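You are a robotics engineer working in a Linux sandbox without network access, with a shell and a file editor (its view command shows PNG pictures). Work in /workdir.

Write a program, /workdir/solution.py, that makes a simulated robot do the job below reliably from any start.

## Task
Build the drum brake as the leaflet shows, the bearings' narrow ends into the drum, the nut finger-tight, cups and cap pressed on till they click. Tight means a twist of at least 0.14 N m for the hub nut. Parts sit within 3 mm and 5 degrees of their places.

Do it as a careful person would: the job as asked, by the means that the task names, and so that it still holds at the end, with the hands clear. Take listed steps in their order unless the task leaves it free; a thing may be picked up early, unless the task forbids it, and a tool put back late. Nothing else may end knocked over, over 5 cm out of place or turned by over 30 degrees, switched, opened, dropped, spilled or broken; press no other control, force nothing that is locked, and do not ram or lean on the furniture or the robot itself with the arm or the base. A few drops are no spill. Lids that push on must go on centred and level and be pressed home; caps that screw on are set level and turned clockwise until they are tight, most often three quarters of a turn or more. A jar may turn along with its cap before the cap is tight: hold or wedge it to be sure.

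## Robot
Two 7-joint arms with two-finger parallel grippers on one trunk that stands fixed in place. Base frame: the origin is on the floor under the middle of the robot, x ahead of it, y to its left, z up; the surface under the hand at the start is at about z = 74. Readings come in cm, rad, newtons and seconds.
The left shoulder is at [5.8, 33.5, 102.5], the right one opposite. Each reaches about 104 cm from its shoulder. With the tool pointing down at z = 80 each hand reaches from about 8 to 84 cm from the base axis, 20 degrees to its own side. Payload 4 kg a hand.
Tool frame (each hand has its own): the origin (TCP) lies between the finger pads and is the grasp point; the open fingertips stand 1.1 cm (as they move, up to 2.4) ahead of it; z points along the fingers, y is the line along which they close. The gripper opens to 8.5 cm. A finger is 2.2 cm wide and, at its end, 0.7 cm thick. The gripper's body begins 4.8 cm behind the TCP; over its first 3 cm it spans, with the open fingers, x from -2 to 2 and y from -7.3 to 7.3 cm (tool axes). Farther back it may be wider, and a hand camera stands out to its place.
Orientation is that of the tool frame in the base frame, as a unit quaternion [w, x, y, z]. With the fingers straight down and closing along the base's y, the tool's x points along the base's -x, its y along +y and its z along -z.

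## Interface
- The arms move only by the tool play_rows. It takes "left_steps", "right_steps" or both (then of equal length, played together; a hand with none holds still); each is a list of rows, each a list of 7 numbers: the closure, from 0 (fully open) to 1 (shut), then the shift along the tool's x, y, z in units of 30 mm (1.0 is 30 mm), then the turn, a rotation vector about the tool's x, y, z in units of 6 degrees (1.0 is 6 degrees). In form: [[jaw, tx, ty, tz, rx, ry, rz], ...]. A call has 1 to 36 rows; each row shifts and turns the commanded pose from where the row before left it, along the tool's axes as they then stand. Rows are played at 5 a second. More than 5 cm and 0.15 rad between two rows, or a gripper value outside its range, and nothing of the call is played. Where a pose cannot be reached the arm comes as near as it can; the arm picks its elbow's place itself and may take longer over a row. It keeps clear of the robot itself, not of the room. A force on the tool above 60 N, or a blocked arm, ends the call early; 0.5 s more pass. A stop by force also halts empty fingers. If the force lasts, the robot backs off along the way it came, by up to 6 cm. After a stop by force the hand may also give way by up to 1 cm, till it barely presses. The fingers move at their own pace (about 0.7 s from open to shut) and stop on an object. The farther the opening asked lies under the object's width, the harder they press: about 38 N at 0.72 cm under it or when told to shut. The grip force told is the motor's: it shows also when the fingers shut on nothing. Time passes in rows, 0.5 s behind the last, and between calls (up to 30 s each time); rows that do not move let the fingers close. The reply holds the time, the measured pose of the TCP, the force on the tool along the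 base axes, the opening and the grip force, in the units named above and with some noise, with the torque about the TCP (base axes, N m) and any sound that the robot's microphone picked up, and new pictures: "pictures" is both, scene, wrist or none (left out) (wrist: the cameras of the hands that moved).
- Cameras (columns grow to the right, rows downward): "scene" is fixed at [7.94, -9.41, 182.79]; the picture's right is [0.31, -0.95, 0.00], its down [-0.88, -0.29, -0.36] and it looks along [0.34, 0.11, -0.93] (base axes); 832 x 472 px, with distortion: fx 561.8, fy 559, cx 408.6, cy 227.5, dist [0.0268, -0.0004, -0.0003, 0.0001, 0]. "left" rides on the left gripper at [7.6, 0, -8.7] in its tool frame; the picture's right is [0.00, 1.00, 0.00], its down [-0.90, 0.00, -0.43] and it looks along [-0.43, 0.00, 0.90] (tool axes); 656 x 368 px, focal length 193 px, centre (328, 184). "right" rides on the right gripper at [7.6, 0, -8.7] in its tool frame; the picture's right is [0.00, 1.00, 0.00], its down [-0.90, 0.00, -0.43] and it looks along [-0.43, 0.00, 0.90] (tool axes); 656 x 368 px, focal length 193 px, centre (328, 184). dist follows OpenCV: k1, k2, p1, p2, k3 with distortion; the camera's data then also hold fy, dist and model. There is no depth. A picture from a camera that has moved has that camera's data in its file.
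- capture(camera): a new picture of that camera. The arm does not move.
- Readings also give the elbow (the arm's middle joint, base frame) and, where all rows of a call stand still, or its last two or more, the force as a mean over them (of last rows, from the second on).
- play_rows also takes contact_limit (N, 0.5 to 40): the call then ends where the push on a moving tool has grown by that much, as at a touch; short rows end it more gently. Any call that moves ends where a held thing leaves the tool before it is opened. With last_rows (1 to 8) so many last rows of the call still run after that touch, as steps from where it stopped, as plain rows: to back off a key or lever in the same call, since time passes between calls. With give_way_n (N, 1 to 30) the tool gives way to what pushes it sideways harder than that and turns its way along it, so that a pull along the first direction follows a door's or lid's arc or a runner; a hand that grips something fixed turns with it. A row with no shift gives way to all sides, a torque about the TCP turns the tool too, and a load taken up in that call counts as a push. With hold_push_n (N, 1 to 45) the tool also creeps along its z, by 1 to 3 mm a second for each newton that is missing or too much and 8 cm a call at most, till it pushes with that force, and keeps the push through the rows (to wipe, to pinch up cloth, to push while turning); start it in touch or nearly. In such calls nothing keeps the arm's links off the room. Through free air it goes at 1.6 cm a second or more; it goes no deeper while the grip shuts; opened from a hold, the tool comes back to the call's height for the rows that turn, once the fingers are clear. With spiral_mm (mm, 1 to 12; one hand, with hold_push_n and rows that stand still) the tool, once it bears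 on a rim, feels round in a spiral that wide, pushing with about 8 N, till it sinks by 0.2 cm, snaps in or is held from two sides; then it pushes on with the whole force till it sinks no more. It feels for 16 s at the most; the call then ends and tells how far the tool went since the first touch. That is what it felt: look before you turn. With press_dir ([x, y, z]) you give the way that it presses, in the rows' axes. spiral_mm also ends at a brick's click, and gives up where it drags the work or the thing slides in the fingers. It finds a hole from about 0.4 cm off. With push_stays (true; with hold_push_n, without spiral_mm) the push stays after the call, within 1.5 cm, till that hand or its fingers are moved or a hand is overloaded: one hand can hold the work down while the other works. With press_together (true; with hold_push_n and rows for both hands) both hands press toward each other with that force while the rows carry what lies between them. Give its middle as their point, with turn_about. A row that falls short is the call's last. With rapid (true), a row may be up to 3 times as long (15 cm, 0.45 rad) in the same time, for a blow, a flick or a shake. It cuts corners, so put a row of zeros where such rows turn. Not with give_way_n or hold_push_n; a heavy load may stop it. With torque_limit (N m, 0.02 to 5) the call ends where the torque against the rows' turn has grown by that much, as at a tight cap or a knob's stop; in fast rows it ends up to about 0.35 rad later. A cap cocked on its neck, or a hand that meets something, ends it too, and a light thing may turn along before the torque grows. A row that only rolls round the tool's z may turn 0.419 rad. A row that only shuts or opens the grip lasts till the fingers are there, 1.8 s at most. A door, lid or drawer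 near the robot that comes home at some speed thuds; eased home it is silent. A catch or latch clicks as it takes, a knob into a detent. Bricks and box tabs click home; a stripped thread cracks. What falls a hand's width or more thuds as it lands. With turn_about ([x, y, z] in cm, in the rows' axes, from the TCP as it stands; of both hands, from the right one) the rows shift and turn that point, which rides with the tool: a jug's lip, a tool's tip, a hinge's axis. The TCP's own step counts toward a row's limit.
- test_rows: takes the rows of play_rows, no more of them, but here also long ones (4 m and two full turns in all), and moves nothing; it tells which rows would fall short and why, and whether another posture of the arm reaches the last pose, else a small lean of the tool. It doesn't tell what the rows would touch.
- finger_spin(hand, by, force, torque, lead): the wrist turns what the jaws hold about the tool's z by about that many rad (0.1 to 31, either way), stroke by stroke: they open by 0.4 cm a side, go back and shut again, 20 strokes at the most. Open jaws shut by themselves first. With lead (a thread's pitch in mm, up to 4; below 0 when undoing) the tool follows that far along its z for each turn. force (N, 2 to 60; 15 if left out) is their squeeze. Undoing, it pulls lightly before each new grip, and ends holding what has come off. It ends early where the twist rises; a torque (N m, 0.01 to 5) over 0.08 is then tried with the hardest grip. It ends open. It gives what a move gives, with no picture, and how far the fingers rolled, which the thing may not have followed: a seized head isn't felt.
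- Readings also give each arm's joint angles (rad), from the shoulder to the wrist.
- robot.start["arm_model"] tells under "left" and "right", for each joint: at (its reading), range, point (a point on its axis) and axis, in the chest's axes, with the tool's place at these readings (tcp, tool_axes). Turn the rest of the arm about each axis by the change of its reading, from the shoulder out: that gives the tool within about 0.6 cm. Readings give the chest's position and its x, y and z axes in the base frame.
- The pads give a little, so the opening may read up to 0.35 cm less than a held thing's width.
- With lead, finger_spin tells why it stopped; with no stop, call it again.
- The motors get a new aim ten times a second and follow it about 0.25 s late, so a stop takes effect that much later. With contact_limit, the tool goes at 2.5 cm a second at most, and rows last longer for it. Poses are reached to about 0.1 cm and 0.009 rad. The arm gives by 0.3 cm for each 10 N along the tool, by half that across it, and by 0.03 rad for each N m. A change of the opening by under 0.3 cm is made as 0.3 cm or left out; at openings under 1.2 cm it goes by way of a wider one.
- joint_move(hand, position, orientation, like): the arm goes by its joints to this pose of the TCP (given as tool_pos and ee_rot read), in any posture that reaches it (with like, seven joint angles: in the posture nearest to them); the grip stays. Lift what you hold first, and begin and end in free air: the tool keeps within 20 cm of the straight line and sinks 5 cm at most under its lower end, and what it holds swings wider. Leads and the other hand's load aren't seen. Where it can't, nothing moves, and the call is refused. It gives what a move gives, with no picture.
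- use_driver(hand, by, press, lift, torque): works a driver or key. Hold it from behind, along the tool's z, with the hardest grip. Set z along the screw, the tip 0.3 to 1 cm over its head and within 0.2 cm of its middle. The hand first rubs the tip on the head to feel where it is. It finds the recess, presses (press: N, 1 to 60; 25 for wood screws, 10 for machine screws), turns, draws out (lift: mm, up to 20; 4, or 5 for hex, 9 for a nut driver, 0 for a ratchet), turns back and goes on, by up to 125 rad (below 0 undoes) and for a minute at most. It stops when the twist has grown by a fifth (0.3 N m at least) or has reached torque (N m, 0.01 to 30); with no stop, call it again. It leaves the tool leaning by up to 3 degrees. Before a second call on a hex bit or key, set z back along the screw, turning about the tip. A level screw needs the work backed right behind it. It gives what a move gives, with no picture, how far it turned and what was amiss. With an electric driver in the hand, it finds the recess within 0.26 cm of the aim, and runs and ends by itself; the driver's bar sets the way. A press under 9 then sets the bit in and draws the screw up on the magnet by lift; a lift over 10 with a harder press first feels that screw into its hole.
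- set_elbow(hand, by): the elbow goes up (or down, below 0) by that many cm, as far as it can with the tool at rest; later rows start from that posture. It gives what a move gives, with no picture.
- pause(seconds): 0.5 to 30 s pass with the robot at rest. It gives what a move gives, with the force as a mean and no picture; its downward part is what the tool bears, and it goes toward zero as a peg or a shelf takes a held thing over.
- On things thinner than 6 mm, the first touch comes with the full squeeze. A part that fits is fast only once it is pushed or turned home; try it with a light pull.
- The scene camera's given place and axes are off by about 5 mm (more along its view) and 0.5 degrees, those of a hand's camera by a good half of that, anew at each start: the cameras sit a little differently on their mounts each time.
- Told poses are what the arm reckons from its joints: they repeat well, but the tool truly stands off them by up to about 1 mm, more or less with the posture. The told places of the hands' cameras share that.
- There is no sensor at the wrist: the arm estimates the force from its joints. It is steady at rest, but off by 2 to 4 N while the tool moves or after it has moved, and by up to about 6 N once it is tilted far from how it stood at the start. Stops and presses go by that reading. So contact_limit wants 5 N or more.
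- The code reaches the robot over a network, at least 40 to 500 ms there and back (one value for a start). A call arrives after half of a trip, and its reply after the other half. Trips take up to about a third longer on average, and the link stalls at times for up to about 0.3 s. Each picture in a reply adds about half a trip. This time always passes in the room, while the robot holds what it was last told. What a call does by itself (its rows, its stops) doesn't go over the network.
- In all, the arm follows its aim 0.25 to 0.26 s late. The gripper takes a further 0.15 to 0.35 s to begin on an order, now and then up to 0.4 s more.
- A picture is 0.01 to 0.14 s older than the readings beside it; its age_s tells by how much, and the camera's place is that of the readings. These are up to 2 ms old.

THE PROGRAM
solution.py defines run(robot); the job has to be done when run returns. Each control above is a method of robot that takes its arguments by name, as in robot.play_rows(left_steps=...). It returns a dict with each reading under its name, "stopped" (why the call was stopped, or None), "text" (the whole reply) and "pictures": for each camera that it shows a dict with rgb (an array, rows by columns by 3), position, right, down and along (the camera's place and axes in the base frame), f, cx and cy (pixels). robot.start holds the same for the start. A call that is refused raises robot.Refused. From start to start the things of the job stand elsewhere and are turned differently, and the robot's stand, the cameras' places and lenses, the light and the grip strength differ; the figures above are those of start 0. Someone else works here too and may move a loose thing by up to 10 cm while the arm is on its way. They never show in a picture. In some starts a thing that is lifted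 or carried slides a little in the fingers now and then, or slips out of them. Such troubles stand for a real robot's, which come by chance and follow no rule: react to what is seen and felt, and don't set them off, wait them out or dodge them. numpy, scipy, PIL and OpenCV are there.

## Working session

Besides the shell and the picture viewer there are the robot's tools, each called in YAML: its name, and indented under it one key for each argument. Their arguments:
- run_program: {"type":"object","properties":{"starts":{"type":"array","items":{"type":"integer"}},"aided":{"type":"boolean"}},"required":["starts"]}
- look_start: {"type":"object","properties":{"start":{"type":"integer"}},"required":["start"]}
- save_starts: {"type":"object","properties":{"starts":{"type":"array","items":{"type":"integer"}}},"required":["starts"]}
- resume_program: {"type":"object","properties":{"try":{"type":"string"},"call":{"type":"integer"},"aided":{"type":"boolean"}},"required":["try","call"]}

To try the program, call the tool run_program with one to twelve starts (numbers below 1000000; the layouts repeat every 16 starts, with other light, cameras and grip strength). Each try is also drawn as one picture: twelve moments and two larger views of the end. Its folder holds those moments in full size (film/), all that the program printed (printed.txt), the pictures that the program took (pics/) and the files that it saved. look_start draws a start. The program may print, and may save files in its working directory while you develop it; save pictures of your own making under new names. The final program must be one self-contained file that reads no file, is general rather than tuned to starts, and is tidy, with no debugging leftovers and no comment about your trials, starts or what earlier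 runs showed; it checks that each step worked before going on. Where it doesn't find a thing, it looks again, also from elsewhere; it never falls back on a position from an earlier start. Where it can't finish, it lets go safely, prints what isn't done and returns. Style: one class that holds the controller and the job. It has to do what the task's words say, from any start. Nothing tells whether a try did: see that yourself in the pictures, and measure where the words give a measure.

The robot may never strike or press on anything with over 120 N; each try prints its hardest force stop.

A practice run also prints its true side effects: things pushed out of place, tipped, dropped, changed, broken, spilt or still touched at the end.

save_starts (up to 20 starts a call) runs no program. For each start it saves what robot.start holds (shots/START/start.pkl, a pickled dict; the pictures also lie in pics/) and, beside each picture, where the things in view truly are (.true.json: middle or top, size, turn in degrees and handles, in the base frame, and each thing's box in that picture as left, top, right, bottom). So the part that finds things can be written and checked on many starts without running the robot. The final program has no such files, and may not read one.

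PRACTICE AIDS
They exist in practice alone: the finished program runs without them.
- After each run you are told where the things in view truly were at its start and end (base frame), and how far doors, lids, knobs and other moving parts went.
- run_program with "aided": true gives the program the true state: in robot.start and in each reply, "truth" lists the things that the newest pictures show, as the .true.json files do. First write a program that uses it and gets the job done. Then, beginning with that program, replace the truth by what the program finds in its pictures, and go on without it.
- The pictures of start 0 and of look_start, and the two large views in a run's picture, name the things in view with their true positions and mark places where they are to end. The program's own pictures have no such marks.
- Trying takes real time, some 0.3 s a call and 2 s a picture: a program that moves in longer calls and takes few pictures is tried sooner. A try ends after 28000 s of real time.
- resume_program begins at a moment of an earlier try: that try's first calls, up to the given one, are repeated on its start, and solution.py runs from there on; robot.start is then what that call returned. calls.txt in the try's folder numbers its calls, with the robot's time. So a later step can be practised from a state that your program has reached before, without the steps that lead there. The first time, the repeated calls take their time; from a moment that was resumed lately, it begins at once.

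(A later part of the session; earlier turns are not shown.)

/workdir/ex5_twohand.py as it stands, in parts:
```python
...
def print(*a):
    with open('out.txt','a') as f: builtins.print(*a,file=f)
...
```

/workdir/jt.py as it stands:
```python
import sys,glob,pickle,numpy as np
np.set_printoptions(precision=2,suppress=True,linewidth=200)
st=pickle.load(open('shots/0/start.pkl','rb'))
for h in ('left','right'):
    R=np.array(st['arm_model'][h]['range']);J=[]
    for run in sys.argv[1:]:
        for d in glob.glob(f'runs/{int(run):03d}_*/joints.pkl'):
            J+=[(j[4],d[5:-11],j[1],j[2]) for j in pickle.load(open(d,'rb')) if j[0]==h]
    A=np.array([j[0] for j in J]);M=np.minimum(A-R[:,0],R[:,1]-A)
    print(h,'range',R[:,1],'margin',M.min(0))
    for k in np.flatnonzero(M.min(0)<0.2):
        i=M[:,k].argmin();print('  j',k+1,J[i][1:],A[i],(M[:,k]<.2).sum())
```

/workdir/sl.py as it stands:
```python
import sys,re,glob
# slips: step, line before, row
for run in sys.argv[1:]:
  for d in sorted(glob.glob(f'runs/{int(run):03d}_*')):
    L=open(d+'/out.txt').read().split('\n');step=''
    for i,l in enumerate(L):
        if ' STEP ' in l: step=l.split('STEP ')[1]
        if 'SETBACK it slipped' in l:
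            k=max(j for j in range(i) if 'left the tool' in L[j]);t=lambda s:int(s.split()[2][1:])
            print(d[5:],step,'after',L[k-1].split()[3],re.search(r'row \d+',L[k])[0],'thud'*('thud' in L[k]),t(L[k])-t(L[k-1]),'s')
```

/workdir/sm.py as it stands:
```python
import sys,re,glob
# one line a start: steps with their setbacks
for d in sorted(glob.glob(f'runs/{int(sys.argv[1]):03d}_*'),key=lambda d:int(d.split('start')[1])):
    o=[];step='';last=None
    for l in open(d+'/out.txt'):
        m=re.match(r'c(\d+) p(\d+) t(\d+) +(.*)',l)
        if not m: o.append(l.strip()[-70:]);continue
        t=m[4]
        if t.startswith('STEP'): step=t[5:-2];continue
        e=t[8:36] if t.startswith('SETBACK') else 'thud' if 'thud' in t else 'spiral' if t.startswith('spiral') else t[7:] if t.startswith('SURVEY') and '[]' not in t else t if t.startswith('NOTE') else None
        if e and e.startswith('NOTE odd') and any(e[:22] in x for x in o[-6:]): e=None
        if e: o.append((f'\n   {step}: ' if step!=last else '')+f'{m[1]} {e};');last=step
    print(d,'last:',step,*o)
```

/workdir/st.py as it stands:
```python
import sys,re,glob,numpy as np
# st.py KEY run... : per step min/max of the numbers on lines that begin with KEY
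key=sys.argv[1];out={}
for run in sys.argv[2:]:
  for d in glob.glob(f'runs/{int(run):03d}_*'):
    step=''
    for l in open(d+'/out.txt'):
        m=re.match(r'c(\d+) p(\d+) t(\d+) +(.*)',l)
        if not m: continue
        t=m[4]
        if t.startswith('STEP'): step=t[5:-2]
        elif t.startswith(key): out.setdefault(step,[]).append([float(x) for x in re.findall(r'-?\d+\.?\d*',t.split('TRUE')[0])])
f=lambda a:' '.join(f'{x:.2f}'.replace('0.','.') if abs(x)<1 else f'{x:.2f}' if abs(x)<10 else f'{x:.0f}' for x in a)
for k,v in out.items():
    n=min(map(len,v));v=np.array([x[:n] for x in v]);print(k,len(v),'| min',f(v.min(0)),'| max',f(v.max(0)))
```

run_program:
  starts: [18,19,26,28,29,30,31,33]
  aided: true

```text
start 18: the program ran to its end; ended at 900 s after 396 calls; force stops 0; side effects: none; picture: runs/025_start18/film.png
truly, at the start (base frame, cm): wheel cylinder middle [30.8, -12.2, 75.8], turned -83.0 degrees; lined shoe middle [60.2, 15.6, 75.5], turned 85.0 degrees; hold-down spring middle [44.0, 11.3, 74.5], turned -55.0 degrees; lined shoe middle [52.8, 28.4, 75.5], turned 59.0 degrees; hold-down spring middle [34.1, 9.3, 74.5], turned -123.0 degrees; adjuster strut middle [31.3, 26.4, 74.8], turned -99.0 degrees; return spring middle [39.3, 29.7, 74.6], turned -78.0 degrees; large bearing middle [38.4, -21.5, 74.7], turned -60.0 degrees; hub drum middle [54.3, -17.0, 77.3], turned -96.0 degrees; small bearing middle [31.4, -19.2, 74.6], turned -95.0 degrees; thrust washer middle [39.8, -41.5, 75.3], turned -65.0 degrees; spring cup middle [41.1, 2.9, 74.4], turned -120.0 degrees; spring cup middle [40.5, 8.8, 74.4], turned -83.0 degrees; hub nut middle [38.9, -31.7, 74.6], turned -112.0 degrees; grease cap middle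 [64.6, -41.0, 75.9], turned -112.0 degrees
truly, at the end (base frame, cm): large bearing middle [54.0, 3.0, 80.9], turned -15.0 degrees; hub drum middle [54.0, 3.0, 82.6], turned -90.0 degrees; small bearing middle [54.0, 3.0, 85.2], turned 129.0 degrees; thrust washer middle [54.0, 3.0, 86.0], turned -1.0 degrees; hub nut middle [54.0, 3.0, 86.9], turned -90.0 degrees; washer rest middle [39.8, -41.5, 74.6], turned -65.0 degrees
The brake is built.

start 19: the program ran to its end; ended at 951 s after 403 calls; force stops 0; side effects: none; picture: runs/025_start19/film.png
truly, at the start (base frame, cm): wheel cylinder middle [41.4, -19.8, 75.8], turned -58.0 degrees; lined shoe middle [64.8, 21.0, 75.5], turned 83.0 degrees; hold-down spring middle [36.1, 2.7, 74.5], turned -81.0 degrees; lined shoe middle [52.6, 33.4, 75.5], turned 106.0 degrees; hold-down spring middle [31.9, -5.6, 74.5], turned -88.0 degrees; adjuster strut middle [35.0, 24.7, 74.8], turned -84.0 degrees; return spring middle [39.6, 16.0, 74.6], turned -97.0 degrees; large bearing middle [41.3, -28.5, 74.7], turned -103.0 degrees; hub drum middle [62.2, -20.5, 77.3], turned -85.0 degrees; small bearing middle [34.2, -26.5, 74.6], turned -90.0 degrees; thrust washer middle [50.7, -35.0, 75.3], turned -66.0 degrees; spring cup middle [39.3, -13.6, 74.4], turned -93.0 degrees; spring cup middle [43.9, -7.3, 74.4], turned -66.0 degrees; hub nut middle [37.2, -34.5, 74.6], turned -117.0 degrees; grease cap middle [67.8, -37.4, 75.9], turned -83.0 degrees; washer rest middle [50.7, -35.0, 74.6], turned -66.0 degrees
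truly, at the end (base frame, cm): large bearing middle [54.0, 3.0, 80.9], turned -53.0 degrees; hub drum middle [54.0, 3.0, 82.6], turned -90.0 degrees; small bearing middle [54.0, 3.0, 85.2], turned 130.0 degrees; hub nut middle [54.0, 3.0, 86.9], turned -90.0 degrees; grease cap middle [54.0, 3.0, 87.1], turned -53.0 degrees; washer rest middle [50.7, -35.0, 74.6], turned -66.0 degrees
The brake is built.

start 26: the program ran to its end; ended at 929 s after 467 calls; force stops 0; side effects: none; picture: runs/025_start26/film.png
truly, at the start (base frame, cm): wheel cylinder middle [38.5, -9.2, 75.8], turned -88.0 degrees; lined shoe middle [57.1, 18.2, 75.5], turned 83.0 degrees; hold-down spring middle [30.4, 10.6, 74.5], turned -125.0 degrees; lined shoe middle [52.1, 31.7, 75.5], turned 76.0 degrees; hold-down spring middle [36.2, 2.8, 74.5], turned -96.0 degrees; adjuster strut middle [35.5, 34.1, 74.8], turned -87.0 degrees; return spring middle [39.8, 16.0, 74.6], turned -115.0 degrees; large bearing middle [36.8, -20.6, 74.7], turned -90.0 degrees; hub drum middle [52.5, -18.7, 77.3], turned -86.0 degrees; small bearing middle [38.1, -28.3, 74.6], turned -107.0 degrees; thrust washer middle [40.1, -35.0, 75.3], turned -52.0 degrees; spring cup middle [41.1, 1.6, 74.4], turned -62.0 degrees; spring cup middle [35.5, -15.6, 74.4], turned -104.0 degrees; hub nut middle [37.2, -40.8, 74.6], turned -105.0 degrees; grease cap middle [59.8, -42.0, 75.9], turned -123.0 degrees
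truly, at the end (base frame, cm): hub drum middle [54.2, 3.0, 82.6], turned -90.0 degrees; small bearing middle [54.0, 3.0, 85.2], turned 112.0 degrees; thrust washer middle [40.1, -35.0, 75.3], turned -52.0 degrees; hub nut middle [37.2, -40.8, 74.6], turned -105.0 degrees; grease cap middle [59.8, -42.0, 75.9], turned -123.0 degrees; washer rest middle [40.1, -35.0, 74.6], turned -52.0 degrees
Stopped at the small bearing: it is not to be seen. Not fitted: small bearing, washer, nut, cap.

start 28: the program ran to its end; ended at 998 s after 450 calls; force stops 0; side effects: none; picture: runs/025_start28/film.png
truly, at the start (base frame, cm): wheel cylinder middle [31.3, -14.0, 75.8], turned -90.0 degrees; lined shoe middle [59.4, 20.2, 75.5], turned 90.0 degrees; hold-down spring middle [46.5, 19.0, 74.5], turned -77.0 degrees; lined shoe middle [50.7, 34.0, 75.5], turned 72.0 degrees; hold-down spring middle [40.6, 13.1, 74.5], turned -118.0 degrees; adjuster strut middle [32.2, 25.4, 74.8], turned -76.0 degrees; return spring middle [38.1, 24.1, 74.6], turned -84.0 degrees; large bearing middle [31.8, -21.8, 74.7], turned -89.0 degrees; hub drum middle [51.7, -20.4, 77.3], turned -100.0 degrees; small bearing middle [32.6, -29.2, 74.6], turned -113.0 degrees; thrust washer middle [46.3, -37.3, 75.3], turned -89.0 degrees; spring cup middle [31.6, 0.9, 74.4], turned -115.0 degrees; spring cup middle [30.1, 6.3, 74.4], turned -74.0 degrees; hub nut middle [39.5, -35.8, 74.6], turned -75.0 degrees; grease cap middle [64.4, -38.4, 75.9], turned -109.0 degrees; washer rest middle [46.3, -37.3, 74.6], turned -89.0 degrees
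truly, at the end (base frame, cm): hub drum middle [54.0, 3.0, 82.6], turned -90.0 degrees; thrust washer middle [46.3, -37.3, 75.3], turned -89.0 degrees; hub nut middle [39.5, -35.8, 74.6], turned -75.0 degrees; grease cap middle [64.4, -38.4, 75.9], turned -109.0 degrees; washer rest middle [46.3, -37.3, 74.6], turned -89.0 degrees
Stopped at the small bearing: it is not to be seen. Not fitted: small bearing, washer, nut, cap.

start 29: the program ran to its end; ended at 901 s after 440 calls; force stops 0; side effects: none; picture: runs/025_start29/film.png
truly, at the start (base frame, cm): wheel cylinder middle [40.3, -8.2, 75.8], turned -75.0 degrees; lined shoe middle [52.4, 18.1, 75.5], turned 74.0 degrees; hold-down spring middle [39.5, 13.9, 74.5], turned -129.0 degrees; lined shoe middle [51.6, 31.3, 75.5], turned 80.0 degrees; hold-down spring middle [41.5, 0.0, 74.5], turned -98.0 degrees; adjuster strut middle [34.9, 20.5, 74.8], turned -92.0 degrees; return spring middle [39.9, 31.7, 74.6], turned -98.0 degrees; large bearing middle [33.2, -21.8, 74.7], turned -95.0 degrees; hub drum middle [56.6, -21.8, 77.3], turned -100.0 degrees; small bearing middle [40.8, -28.2, 74.6], turned -115.0 degrees; thrust washer middle [48.0, -41.1, 75.3], turned -87.0 degrees; spring cup middle [38.9, 4.3, 74.4], turned -59.0 degrees; spring cup middle [31.2, -4.1, 74.4], turned -83.0 degrees; hub nut middle [34.0, -35.2, 74.6], turned -82.0 degrees; grease cap middle [56.9, -38.0, 75.9], turned -92.0 degrees
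truly, at the end (base frame, cm): hub drum middle [54.0, 3.0, 82.6], turned -90.0 degrees; small bearing middle [54.0, 3.0, 85.2], turned 105.0 degrees; thrust washer middle [48.0, -41.1, 75.3], turned -87.0 degrees; hub nut middle [34.0, -35.2, 74.6], turned -82.0 degrees; grease cap middle [56.9, -38.0, 75.9], turned -92.0 degrees; washer rest middle [48.0, -41.1, 74.6], turned -87.0 degrees
Stopped at the small bearing: it is not to be seen. Not fitted: small bearing, washer, nut, cap.

start 30: the program ran to its end; ended at 985 s after 380 calls; force stops 1, the hardest at 60 N; side effects: none; picture: runs/025_start30/film.png
truly, at the start (base frame, cm): wheel cylinder middle [34.7, -11.5, 75.8], turned -75.0 degrees; lined shoe middle [57.2, 16.9, 75.5], turned 98.0 degrees; hold-down spring middle [39.5, 12.1, 74.5], turned -60.0 degrees; lined shoe middle [65.1, 28.0, 75.5], turned 86.0 degrees; hold-down spring middle [46.5, 17.5, 74.5], turned -130.0 degrees; adjuster strut middle [34.9, 30.3, 74.8], turned -107.0 degrees; return spring middle [40.9, 33.3, 74.6], turned -93.0 degrees; large bearing middle [32.9, -22.3, 74.7], turned -79.0 degrees; hub drum middle [50.9, -17.7, 77.3], turned -101.0 degrees; small bearing middle [34.1, -29.4, 74.6], turned -79.0 degrees; thrust washer middle [41.8, -32.9, 75.3], turned -91.0 degrees; spring cup middle [30.4, 10.0, 74.4], turned -114.0 degrees; spring cup middle [34.2, -2.5, 74.4], turned -96.0 degrees; hub nut middle [38.8, -37.9, 74.6], turned -69.0 degrees; grease cap middle [51.0, -42.5, 75.9], turned -78.0 degrees; washer rest middle [41.8, -32.9, 74.6], turned -91.0 degrees
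truly, at the end (base frame, cm): large bearing middle [54.0, 3.0, 80.9], turned -29.0 degrees; hub drum middle [54.1, 3.0, 82.6], turned -90.0 degrees; small bearing middle [54.0, 3.0, 85.2], turned 140.0 degrees; thrust washer middle [54.0, 3.0, 86.0], turned 7.0 degrees; hub nut middle [54.0, 3.0, 86.9], turned -30.0 degrees; grease cap middle [54.1, 3.0, 87.1], turned -48.0 degrees; washer rest middle [41.8, -32.9, 74.6], turned -91.0 degrees
The brake is built.

start 31: the program ran to its end; ended at 1020 s after 399 calls; force stops 0; side effects: none; picture: runs/025_start31/film.png
truly, at the start (base frame, cm): wheel cylinder middle [32.6, -13.4, 75.8], turned -63.0 degrees; lined shoe middle [58.6, 18.1, 75.5], turned 86.0 degrees; hold-down spring middle [44.7, 14.4, 74.5], turned -113.0 degrees; lined shoe middle [58.7, 31.2, 75.5], turned 93.0 degrees; hold-down spring middle [30.4, 2.3, 74.5], turned -65.0 degrees; adjuster strut middle [45.4, 26.5, 74.8], turned -109.0 degrees; return spring middle [33.9, 27.5, 74.6], turned -65.0 degrees; large bearing middle [37.0, -22.1, 74.7], turned -76.0 degrees; hub drum middle [54.2, -19.4, 77.3], turned -103.0 degrees; small bearing middle [31.3, -29.3, 74.6], turned -91.0 degrees; thrust washer middle [46.1, -36.1, 75.3], turned -80.0 degrees; spring cup middle [39.8, 10.1, 74.4], turned -66.0 degrees; spring cup middle [42.1, -2.4, 74.4], turned -60.0 degrees; hub nut middle [38.1, -36.1, 74.6], turned -96.0 degrees; grease cap middle [52.6, -41.7, 75.9], turned -84.0 degrees; washer rest middle [46.1, -36.1, 74.6], turned -80.0 degrees
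truly, at the end (base frame, cm): hub drum middle [54.0, 3.0, 82.6], turned -90.0 degrees; grease cap middle [54.0, 3.0, 87.1], turned -54.0 degrees; washer rest middle [46.1, -36.1, 74.6], turned -80.0 degrees
The brake is built.

start 33: the program ran to its end; ended at 949 s after 381 calls; force stops 0; side effects: none; picture: runs/025_start33/film.png
truly, at the start (base frame, cm): wheel cylinder middle [30.6, -11.4, 75.8], turned -92.0 degrees; lined shoe middle [50.7, 18.7, 75.5], turned 121.0 degrees; hold-down spring middle [40.1, 17.2, 74.5], turned -85.0 degrees; lined shoe middle [67.6, 31.9, 75.5], turned 78.0 degrees; hold-down spring middle [42.6, 7.7, 74.5], turned -122.0 degrees; adjuster strut middle [33.5, 20.4, 74.8], turned -83.0 degrees; return spring middle [47.3, 35.6, 74.6], turned -90.0 degrees; large bearing middle [33.8, -21.2, 74.7], turned -98.0 degrees; hub drum middle [49.9, -17.3, 77.3], turned -98.0 degrees; small bearing middle [35.1, -29.4, 74.6], turned -86.0 degrees; thrust washer middle [50.2, -36.0, 75.3], turned -89.0 degrees; spring cup middle [39.0, 7.0, 74.4], turned -86.0 degrees; spring cup middle [37.3, 0.9, 74.4], turned -123.0 degrees; hub nut middle [45.0, -35.0, 74.6], turned -125.0 degrees; grease cap middle [60.7, -40.5, 75.9], turned -61.0 degrees
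truly, at the end (base frame, cm): large bearing middle [54.0, 3.0, 80.9], turned -59.0 degrees; hub drum middle [54.0, 3.0, 82.6], turned -90.0 degrees; small bearing middle [54.0, 3.0, 85.2], turned 134.0 degrees; hub nut middle [54.0, 3.0, 86.9], turned -91.0 degrees; grease cap middle [54.0, 3.0, 87.1], turned -31.0 degrees; washer rest middle [50.2, -36.0, 74.6], turned -89.0 degrees
The brake is built.
```

```bash
cd /workdir && python3 sm.py 25 | cut -c1-330; for s in 26 28 29; do echo == $s; grep -A40 "STEP small bearing 0" runs/025_start$s/out.txt | grep -E "RESULT|pressed|unpressed|lowered" | cut -c1-150; done
```

```text
runs/025_start18 last: cap 
   wheel cylinder: 48 it has slid in the fingers;
runs/025_start19 last: cap 
   wheel cylinder: 40 it is no longer where it was;
runs/025_start26 last: small bearing 
   large bearing: 214 it is no longer where it was; 240 it slipped out of the finger; 
   drum: 314 NOTE drum again 0.09 -0.08 -0.15; 
   small bearing: 361 the arm fell short; 376 missing [small bearing]; 376 NOTE odd small bearing [54.00 3.00 85.20] 1; 376 it is not to be seen; 391 missing [small bearing]; 391 it is not to be seen; 406 missing [small bearing]; 406 it is not to be seen; 421 missing [small bearing]; 421 NOTE odd small bearing [54.00 3.00 85.20]
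runs/025_start28 last: small bearing 
   wheel cylinder: 49 it has slid in the fingers; 
   shoe: 85 it has slid in the fingers; 103 it has slid in the fingers; 
   drum: 324 NOTE drum again 0.00 0.15 -0.04; 
   small bearing: 344 it slipped out of the finger; 359 missing [small bearing]; 359 NOTE odd small bearing [52.90 2.40 87.60] 70; 359 it is not to be seen; 374 missing [small bearing]; 374 it is not to be seen; 389 missing [small bearing]; 389 it is not to be seen; 404 missing [small bearing]; 404 NOTE odd small bearing [52.90 
runs/025_start29 last: small bearing 
   hold-down spring: 108 it is no longer where it was; 
   drum: 288 NOTE drum again 0.10 -0.10 -0.04; 
   small bearing: 334 the arm fell short; 349 missing [small bearing]; 349 NOTE odd small bearing [54.00 3.00 85.20] 0; 349 it is not to be seen; 364 missing [small bearing]; 364 it is not to be seen; 379 missing [small bearing]; 379 it is not to be seen; 394 missing [small bearing]; 394 NOTE odd small bearing [54.00 3.00 85.20]
runs/025_start30 last: cap
runs/025_start31 last: cap 
   nut: 335 it is no longer where it was;
runs/025_start33 last: cap
== 26
c337 p99 t679   lowered [0.02 -0.02 3.14 -0.20 0.12 0.02] F[1.00 -1.00 1.70] gap 3.88
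c360 p99 t705   pressed 0.04 44.50 False
== 28
== 29
c311 p90 t639   lowered [0.05 0.03 3.16 0.29 -0.05 0.05] F[3.40 -1.50 0.90] gap 3.81
c333 p90 t665   pressed 0.02 34.20 False
```

```bash
cd /workdir && cat > o.sh <<'E'
#!/bin/bash
# o.sh RUN START FROM TO [width]
awk -v a=$3 -v b=$4 '{c=substr($1,2)+0; if(c>=a&&c<=b){$2="";print}}' runs/$(printf %03d $1)_start$2/out.txt | sed 's/\b0\.\([0-9]\)/.\1/g; s/; the commanded pose is now the measured one//' | cut -c1-${5:-150}
E
chmod +x o.sh; ./o.sh 25 26 354 362; echo; ./o.sh 25 29 329 335; echo; ./o.sh 25 28 336 345 220; python3 - <<'E'
import pickle,numpy as np
np.set_printoptions(precision=2,suppress=True,linewidth=200)
for s,n in((26,0),(29,0)):
    J=[j for j in pickle.load(open(f'/workdir/runs/025_start{s}/joints.pkl','rb')) if j[1]==11]
    k=max(i for i,j in enumerate(J) if j[2][2]<89 and abs(j[2][0]-54)<1)
    for j in J[k-1:k+4]: print(j[0],j[2],j[3],np.array(j[4]))
E
```

```text
c354  t699 press [.03 -.00] 1.20 [-.20 -1.40 26.50] 1.88
c355  t700 press [.02 -.04] .82 [-.70 -.40 26.40] 1.92
c356  t701 press [.03 -.03] .36 [-.40 -1.00 26.00] 1.92
c357  t702 press [.05 -.06] .19 [.80 -.10 28.80] 1.92
c358  t703 press [.04 -.03] .05 [-.60 -1.20 33.10] 1.92
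c359  t704 press [.04 -.04] .05 [-1.70 -2.70 39.00] 1.96
c360  t705 press [.04 -.05] .04 [-1.60 -2.90 44.50] 2.00
c360  t705 pressed .04 44.50 False
c361  t709 SETBACK the arm fell short
c361  t709 STEP small bearing 1

c329  t661 press [-.03 -.12] .63 [-.50 -.70 22.20] 1.92
c330  t662 press [-.02 -.11] .27 [-1.20 .10 20.60] 1.92
c331  t663 press [.00 -.13] .03 [-1.50 1.30 23.50] 1.96
c332  t664 press [-.01 -.12] .03 [-1.60 -.50 28.60] 1.96
c333  t665 press [-.01 -.13] .02 [-2.60 -.60 34.20] 1.96
c333  t665 pressed .02 34.20 False
c334  t669 SETBACK the arm fell short
c334  t669 STEP small bearing 1

c336  t733 inspect 1.00 .61 132 moved [-.03 .08 -.00] TRUE [32.6, -29.2] foot 74.0 yaw -113.0 tilt 0 [32.63 -29.09 -.00]
c336  t733 grasp right .00 yaw 140.00 lean .00
c339  t738 inspect .00 .73 167 moved [-.01 .03 .00] TRUE [32.6, -29.2] foot 74.0 yaw -113.0 tilt 0 [32.62 -29.12 140.00]
c341  t741 gripped F[.70 -1.40 .60] gap 3.8
c343  t744 hold .75 -.00 [.00 -.08 .01 -.13 -.84 .00] TRUE [32.7, -29.1] foot 75.0 yaw -114.0 tilt 0 [-.04 -.08 .06 -.27 -.69 -.00] at [32.66 -29.06 75.04] F[1.80 -1.90 -.60] gap 3.8
c344  t752 >> [stopped in row 36 (right hand): the held thing left the tool]
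c344  t752 SETBACK it slipped out of the fingers
c344  t752 STEP small bearing 1
right [53.99, 2.96, 88.28] [0.01, 0.0, 1.0, 0.009] [ 0.41  0.86 -0.5   1.16  0.41  1.19  2.24]
right [53.99, 2.95, 88.27] [0.011, 0.0, 1.0, 0.009] [ 0.41  0.86 -0.5   1.16  0.41  1.18  2.24]
right [53.68, 2.67, 92.5] [-0.01, 0.0, 1.0, -0.006] [ 0.42  0.85 -0.51  1.04  0.38  1.36  2.27]
right [53.69, 2.67, 92.48] [-0.01, 0.0, 1.0, -0.006] [ 0.42  0.85 -0.51  1.04  0.38  1.36  2.27]
right [53.73, 2.76, 96.52] [-0.009, 0.0, 1.0, -0.006] [ 0.43  0.83 -0.52  0.95  0.37  1.46  2.29]
right [54.0, 2.88, 88.28] [0.008, -0.001, 1.0, 0.008] [ 0.45  0.85 -0.4   1.16  0.32  1.18  2.3 ]
right [54.0, 2.87, 88.27] [0.008, -0.001, 1.0, 0.008] [ 0.45  0.85 -0.4   1.16  0.32  1.18  2.3 ]
right [53.89, 2.62, 92.93] [-0.008, 0.002, 1.0, -0.01] [ 0.46  0.84 -0.41  1.02  0.31  1.36  2.32]
right [53.9, 2.62, 92.88] [-0.008, 0.002, 1.0, -0.01] [ 0.46  0.84 -0.41  1.02  0.31  1.36  2.32]
right [53.96, 2.68, 96.89] [-0.008, 0.001, 1.0, -0.01] [ 0.47  0.81 -0.42  0.94  0.3   1.47  2.33]
```

```bash
cd /workdir && grep -h -B1 "SETBACK it has slid" runs/02[3-5]_*/out.txt runs/019_*/out.txt | grep hold | sed -E 's/TRUE.*tilt ([0-9]+)/t\1/; s/\b0\.([0-9])/.\1/g; s/F\[.*\]//' | cut -c1-190; python3 sl.py 19 23 25; grep -h "drum \[" runs/025_start28/out.txt | sed -E 's/TRUE.*tilt ([0-9]+)/t\1/; s/\b0\.([0-9])/.\1/g' | cut -c1-130; cat vw.py | head -30
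```

```text
c48 p21 t128   hold .18 .46 [.03 -.05 -.01 .36 1.17 -.05] t1 [-.13 .00 -.51 -.07 2.21 -.09] at [60.37 3.09 80.82]  gap 5.32
c48 p21 t116   hold .21 .38 [.00 .00 -.02 -.36 .31 -.01] t0 [.04 -.00 -.38 .06 -.98 .12] at [60.41 2.99 80.73]  gap 5.31
c49 p21 t131   hold .18 .36 [-.03 -.01 -.03 .00 .75 .05] t2 [-.01 -.01 -.36 -.26 .55 -.08] at [60.37 3.15 80.75]  gap 5.33
c85 p30 t215   hold .59 .13 [.07 .02 -.09 .49 .57 -.06] t1 [.22 .00 -.30 .31 .48 -2.10] at [54.01 9.95 82.22]  gap .76
c103 p34 t253   hold .59 .12 [-.06 .07 -.08 1.05 1.12 1.17] t1 [-.08 .02 -.49 .47 -.12 .74] at [53.77 10.02 82.05]  gap .76
023_start11 shoe 0 after hold row 4  2 s
023_start11 shoe 1 after hold row 4  2 s
023_start11 large bearing 0 after hold row 8 thud 2 s
023_start4 shoe 0 after gripped row 3  2 s
023_start4 drum 0 after gripped row 10  3 s
023_start4 small bearing 0 after hold row 5  2 s
025_start26 large bearing 1 after hold row 5  1 s
025_start28 small bearing 0 after hold row 36  8 s
c312 p82 t661   drum [.68 .38] [-.17 .00 .05 .30 .10 .69] t0 at [-2.52 -24.33 -1.99 .40 .29 -9.16] [[-.70 3.10 -8.80] [2.40 -1.50 
c314 p83 t668   drum [.66 .57] [-.07 .08 -.19 1.48 1.43 .07] t2 at [-2.43 -24.30 10.83 1.55 1.41 -9.50] [[1.00 3.30 -9.20] [1.80 -
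c316 p84 t678   drum [.68 .57] [.07 .08 .03 .62 .44 .15] t1 at [.03 .08 11.05 .54 .53 .03] [[-.80 4.10 -8.50] [.90 -3.40 -12.40]]
c318 p85 t683   drum [.65 .55] [-.07 .04 .02 .32 .49 -.05] t0 at [.01 .02 9.81 .28 .27 -.06] [[-.10 2.80 -8.10] [2.90 -2.70 -11.90
c320 p86 t690   drum [.66 .50] [.05 .00 -.02 -.28 -.37 -.22] t1 at [-.03 -.02 3.83 -.60 -.34 -.28] [[-.30 3.80 -6.50] [3.10 -3.00 
c322 p87 t694   drum [.64 .60] [.04 -.09 -.01 -.29 -.21 -.05] t0 at [.01 -.07 3.63 -.16 .01 -.18] [[-1.60 4.10 -7.90] [2.90 -3.80 
c324 p88 t703   drum [.61 .50] [.00 .08 .01 .45 .23 -.07] t1 at [.00 .15 .26 .60 .11 .01] [[-2.50 5.80 -6.70] [5.10 -3.70 -10.10]]
c326 p89 t708   drum [.62 .53] [-.05 -.00 .01 .18 .32 .07] t0 at [-.07 .04 .62 .27 .40 .07] [[-1.10 3.30 -9.10] [4.50 -2.40 -12.90
c328 p90 t713   drum [.60 .55] [-.03 .01 .07 .35 .34 -.26] t0 at [-.02 -.05 .25 .24 .15 -.08] [[-1.00 3.10 -4.20] [3.20 -1.40 -9.5
from lib import *
# vw.py run start call[,hand]... : crops round the TCP
ims=[]
for a in sys.argv[1:]:
    run,st,c,*h=a.split(',');r=rec(int(run),int(st),int(c),{'l':'left','r':'right'}[h[0]] if h else None)
    ims.append(gam(rgb_of(int(run),int(st),r))[120:330,203:453])
grid(ims,min(3,len(ims)),k=2)
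```

```bash
cd /workdir && python3 - <<'E'
import pickle,numpy as np
np.set_printoptions(precision=2,suppress=True,linewidth=200)
J=[j for j in pickle.load(open(f'/workdir/runs/025_start28/joints.pkl','rb')) if j[1]==11]
for j in J[7:13]: print(j[0],j[2],j[3],np.array(j[4]))
E
sed -n 343,346p runs/025_start28/calls.txt | cut -c1-250; ls runs/025_start28 runs/025_start28/film; for r in 14 15 16 17 19 23 25; do python3 sl.py $r 2>/dev/null; done
```

```text
right [32.68, -29.05, 77.44] [0.0, 0.939, -0.343, 0.0] [ 0.18  0.51  0.05  2.43 -0.12  0.21 -0.72]
right [32.65, -29.05, 77.41] [0.001, 0.939, -0.343, 0.0] [ 0.18  0.51  0.05  2.43 -0.12  0.21 -0.72]
right [53.98, 3.11, 91.87] [-0.01, 0.0, 1.0, 0.003] [ 0.35  0.9  -0.7   1.04  0.52  1.37  2.2 ]
right [53.98, 3.12, 91.91] [-0.009, 0.0, 1.0, 0.004] [ 0.35  0.9  -0.7   1.04  0.52  1.37  2.19]
right [53.98, 3.1, 95.84] [-0.009, 0.0, 1.0, 0.004] [ 0.36  0.87 -0.71  0.96  0.51  1.47  2.22]
right [62.01, -30.08, 94.97] [-0.001, 0.499, 0.866, -0.002] [-0.19  0.73 -0.49  1.19  0.33  1.31  1.82]
343 743.6 s play_rows
344 751.9 s play_rows
345 753.0 s play_rows
346 754.4 s play_rows
runs/025_start28:
calls.txt
film
film.png
joints.pkl
out.txt
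pics
printed.txt
solution.py
views.pkl

runs/025_start28/film:
00_0s.png
01_36s.png
02_63s.png
03_119s.png
04_183s.png
05_235s.png
06_332s.png
07_409s.png
08_560s.png
09_766s.png
10_859s.png
11_998s.png
014_start2 return spring 0 after hold row 5  2 s
014_start2 return spring 1 after hold row 10 thud 2 s
014_start2 large bearing 0 after hold row 4  2 s
017_start0 shoe 0 after hold row 6  2 s
017_start0 shoe 0 after hold row 5  2 s
017_start1 strut 1 after hold row 5  3 s
017_start1 small bearing 0 after hold row 7  2 s
017_start4 washer 0 after hold row 18 thud 5 s
023_start11 shoe 0 after hold row 4  2 s
023_start11 shoe 1 after hold row 4  2 s
023_start11 large bearing 0 after hold row 8 thud 2 s
023_start4 shoe 0 after gripped row 3  2 s
023_start4 drum 0 after gripped row 10  3 s
023_start4 small bearing 0 after hold row 5  2 s
025_start26 large bearing 1 after hold row 5  1 s
025_start28 small bearing 0 after hold row 36  8 s
```

```bash
cd /workdir && grep -n -B5 -A3 "stopped" runs/025_start30/out.txt | grep -v "twist\|spun\|fingers rolled" | grep -B5 -A3 -i "force" | cut -d' ' -f1,4- | cut -c1-170; ./o.sh 25 26 314 328 200 | grep -E "drum \[|RESULT" | sed -E 's/\[\[.*//'; python3 st.py pressed 23 24 25; python3 jt.py 25; python3 st.py RESULT 25 | cut -c1-120
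```

```text
174-c319   inspect 0.00 0.89 180 moved [-0.05 -0.01 -0.39] TRUE [41.8, -32.9] foot 75.2 yaw -91.0 tilt 0 [41.90 -32.89 -90.28]
175-c321   gripped F[-1.50 -1.60 1.60] gap 3.45
176-c323   hold 0.88 -0.01 [-0.01 0.01 0.01 -0.13 -0.26 0.00] TRUE [41.9, -32.9] foot 76.2 yaw -91.0 tilt 0 [-0.06 0.01 0.08 -0.15 0.19 0.00] at [41.95 -32.88 76.23] F[-0
177-c325   hold 0.64 0.01 [-0.01 0.00 -0.00 0.09 0.05 0.00] TRUE [54.0, 2.9] foot 89.6 yaw -1.0 tilt 0 [0.07 0.01 -0.11 0.12 -0.61 0.00] at [54.04 3.00 89.68] F[-1.80 -1.
178-c327   lowered [0.06 -0.07 0.50 0.04 -0.09 -0.10] F[-1.30 -1.80 4.10] gap 3.45
179:c328   >> [stopped in row 1 (right hand): the force on the tool passed its limit at 60 N (the readings are from after the stop); the commanded pose is now the measure
180-c331   RESULT 0.59 [-0.13 -0.05 0.13 -0.33 -0.70 -0.00] TRUE [54.0, 3.0] foot 85.9 yaw 7.0 tilt 1
181-c331 STEP nut 0
182-c331   grasp right 0.40 yaw -39.89 lean 0.00
c314  t631 drum [.55 .50] [.06 -.01 .01 -.10 -.03 -.28] TRUE [54.1, 2.9] foot 79.2 yaw -90.0 tilt 0 at [.09 -.08 .15 -.27 -.19 -.23] 
c316  t635 drum [.58 .48] [-.06 -.03 -.00 -.06 .26 .35] TRUE [53.9, 3.0] foot 79.4 yaw -90.0 tilt 1 at [-.12 -.01 .55 .25 .58 .22] 
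c318  t639 drum [.57 .46] [.00 -.02 -.03 -.06 -.15 -.04] TRUE [54.1, 3.1] foot 79.2 yaw -90.0 tilt 0 at [.03 .06 .17 -.02 -.10 .18] 
c324  t654 RESULT .71 [.20 .02 -.03 .08 .07 .03] TRUE [54.2, 3.0] foot 79.3 yaw -90.0 tilt 0
spring cup 28 | min .01 13 | max .14 31
large bearing 14 | min .00 12 | max .12 40
small bearing 13 | min .02 26 | max .10 44
cap 10 | min -.01 20 | max .04 27
left range [3.05 2.2  3.05 2.53 3.05 2.04 3.05] margin [1.65 1.08 1.28 0.07 2.14 0.53 0.08]
  j 4 ('025_start28', 7, [31.47, 28.68, 76.46]) [ 0.08  0.55 -0.1   2.46  0.36  0.14  0.8 ] 48
  j 7 ('025_start33', 0, [38.07, 36.02, 94.98]) [-0.32  0.17 -0.25  2.02  0.05  0.96  2.98] 11
right range [3.05 2.2  3.05 2.53 3.05 2.04 3.05] margin [1.67 1.11 1.35 0.05 2.11 0.54 0.02]
  j 4 ('025_start31', 11, [31.23, -29.26, 76.38]) [ 0.13  0.54 -0.01  2.48  0.01  0.12 -0.84] 98
  j 7 ('025_start29', 0, [37.94, -36.07, 95.06]) [-0.09  0.15  0.01  2.03 -0.01  0.96  3.04] 37
wheel cylinder 8 | min .54 -.03 -.04 -.05 -1.04 -2.90 -.23 | max .63 .07 .04 .00 .10 1.09 .88
shoe 16 | min .78 -.14 -.08 -.04 -.18 -.30 -.90 | max .85 .11 .05 .11 .84 .37 .78
hold-down spring 16 | min .54 -.14 -.04 -.11 -.43 -.17 .00 | max .75 .08 .02 .19 1.19 .91 .00
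spring cup 16 | min .61 -.04 -.04 .04 -1.09 -.16 .00 | max .73 .03 .03 .24 1.06 .18 .00
strut 8 | min .71 .01 -.06 -.01 -.14 -.79 -.46 | max .75 .12 .03 .06 .33 1.54 .40
return spring 8 | min .67 -.05 -.04 .01 -1.03 -.74 -.53 | max .70 .04 .03 .09 -.08 -.11 .16
large bearing 8 | min .60 -.02 -.03 .06 -.25 -.82 .00 | max .67 .03 .02 .26 .21 -.41 .00
drum 8 | min .71 .03 -.09 -.05 .01 -.17 -.10 | max .82 .20 .02 -.03 .22 .16 .49
small bearing 5 | min .50 -.07 -.03 .10 -.12 -1.78 -.00 | max .59 -.05 -.00 .19 .31 -1.48 -.00
washer 5 | min .57 -.13 -.05 .12 -.41 -1.09 -.00 | max .66 -.08 .00 .18 .16 -.60 -.00
nut 10 | min .72 -.01 -.04 -.02 -.85 .61 -1.52 | max .80 .03 -.00 .06 -.43 1.52 -.46
cap 5 | min .66 -.03 -.03 .07 -.59 -.15 .00 | max .78 .05 .10 .16 .31 .26 .00
```

```bash
cd /workdir && cat > t8.py <<'E'
import glob,pickle,numpy as np
from scipy.spatial.transform import Rotation as R
np.set_printoptions(precision=0,suppress=True,linewidth=200)
wrap=lambda a:(a+180)%360-180
for h,s in(('left',1),('right',-1)):
    D=[]
    for f in glob.glob('runs/02[45]_*/joints.pkl'):
        for hh,b,p,q,j in pickle.load(open(f,'rb')):
            if hh!=h: continue
            M=R.from_quat([*q[1:],q[0]]).as_matrix()
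            if M[2,2]>-0.99: continue
            yaw=np.degrees(np.arctan2(-M[0,1],M[1,1]))*s
            D.append((p[0],p[1]*s,p[2],(yaw+np.degrees(j[6]))%360,np.degrees(j[6])))
    D=np.array(D);print(h,len(D),'j7',D[:,4].min(),D[:,4].max())
    for x in (30,38,46,54,62):
        print(x,end=': ')
        for y in (-12,-4,4,12,20,28,36):
            m=(D[:,0]>=x-1)&(D[:,0]<x+7)&(D[:,1]>=y)&(D[:,1]<y+8)
            print(f'{np.percentile(D[m,3],2):4.0f}-{np.percentile(D[m,3],98):3.0f}' if m.any() else '   --   ',end=' ')
        print()
E
python3 t8.py
```

```text
left 1808 j7 -44.80529957923038 170.512239830933
30:   90- 99   92-123   99-118    --     123-152  118-175  150-190 
38:   99-108   96-125   98-144  107-157  148-152  138-182  133-189 
46:    --       --     120-144  125-141  150-152  132-179  144-182 
54:  114-150  123-155  126-155  142-164  133-169  166-171    --    
62:    --       --       --       --     142-143  147-189    --    
right 1841 j7 -161.91787290397065 175.09590219197958
30:    --       --      84-124   94-164  110-223  128-215  157-191 
38:  124-125  122-124  108-143  105-156  107-137  128-201  140-189 
46:    --       --       --     122-124  186-193  154-181  159-206 
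54:  122-141  116-165  128-130  160-168  148-193    --     174-216 
62:    --       --       --       --     169-200  149-179  177-180 
```

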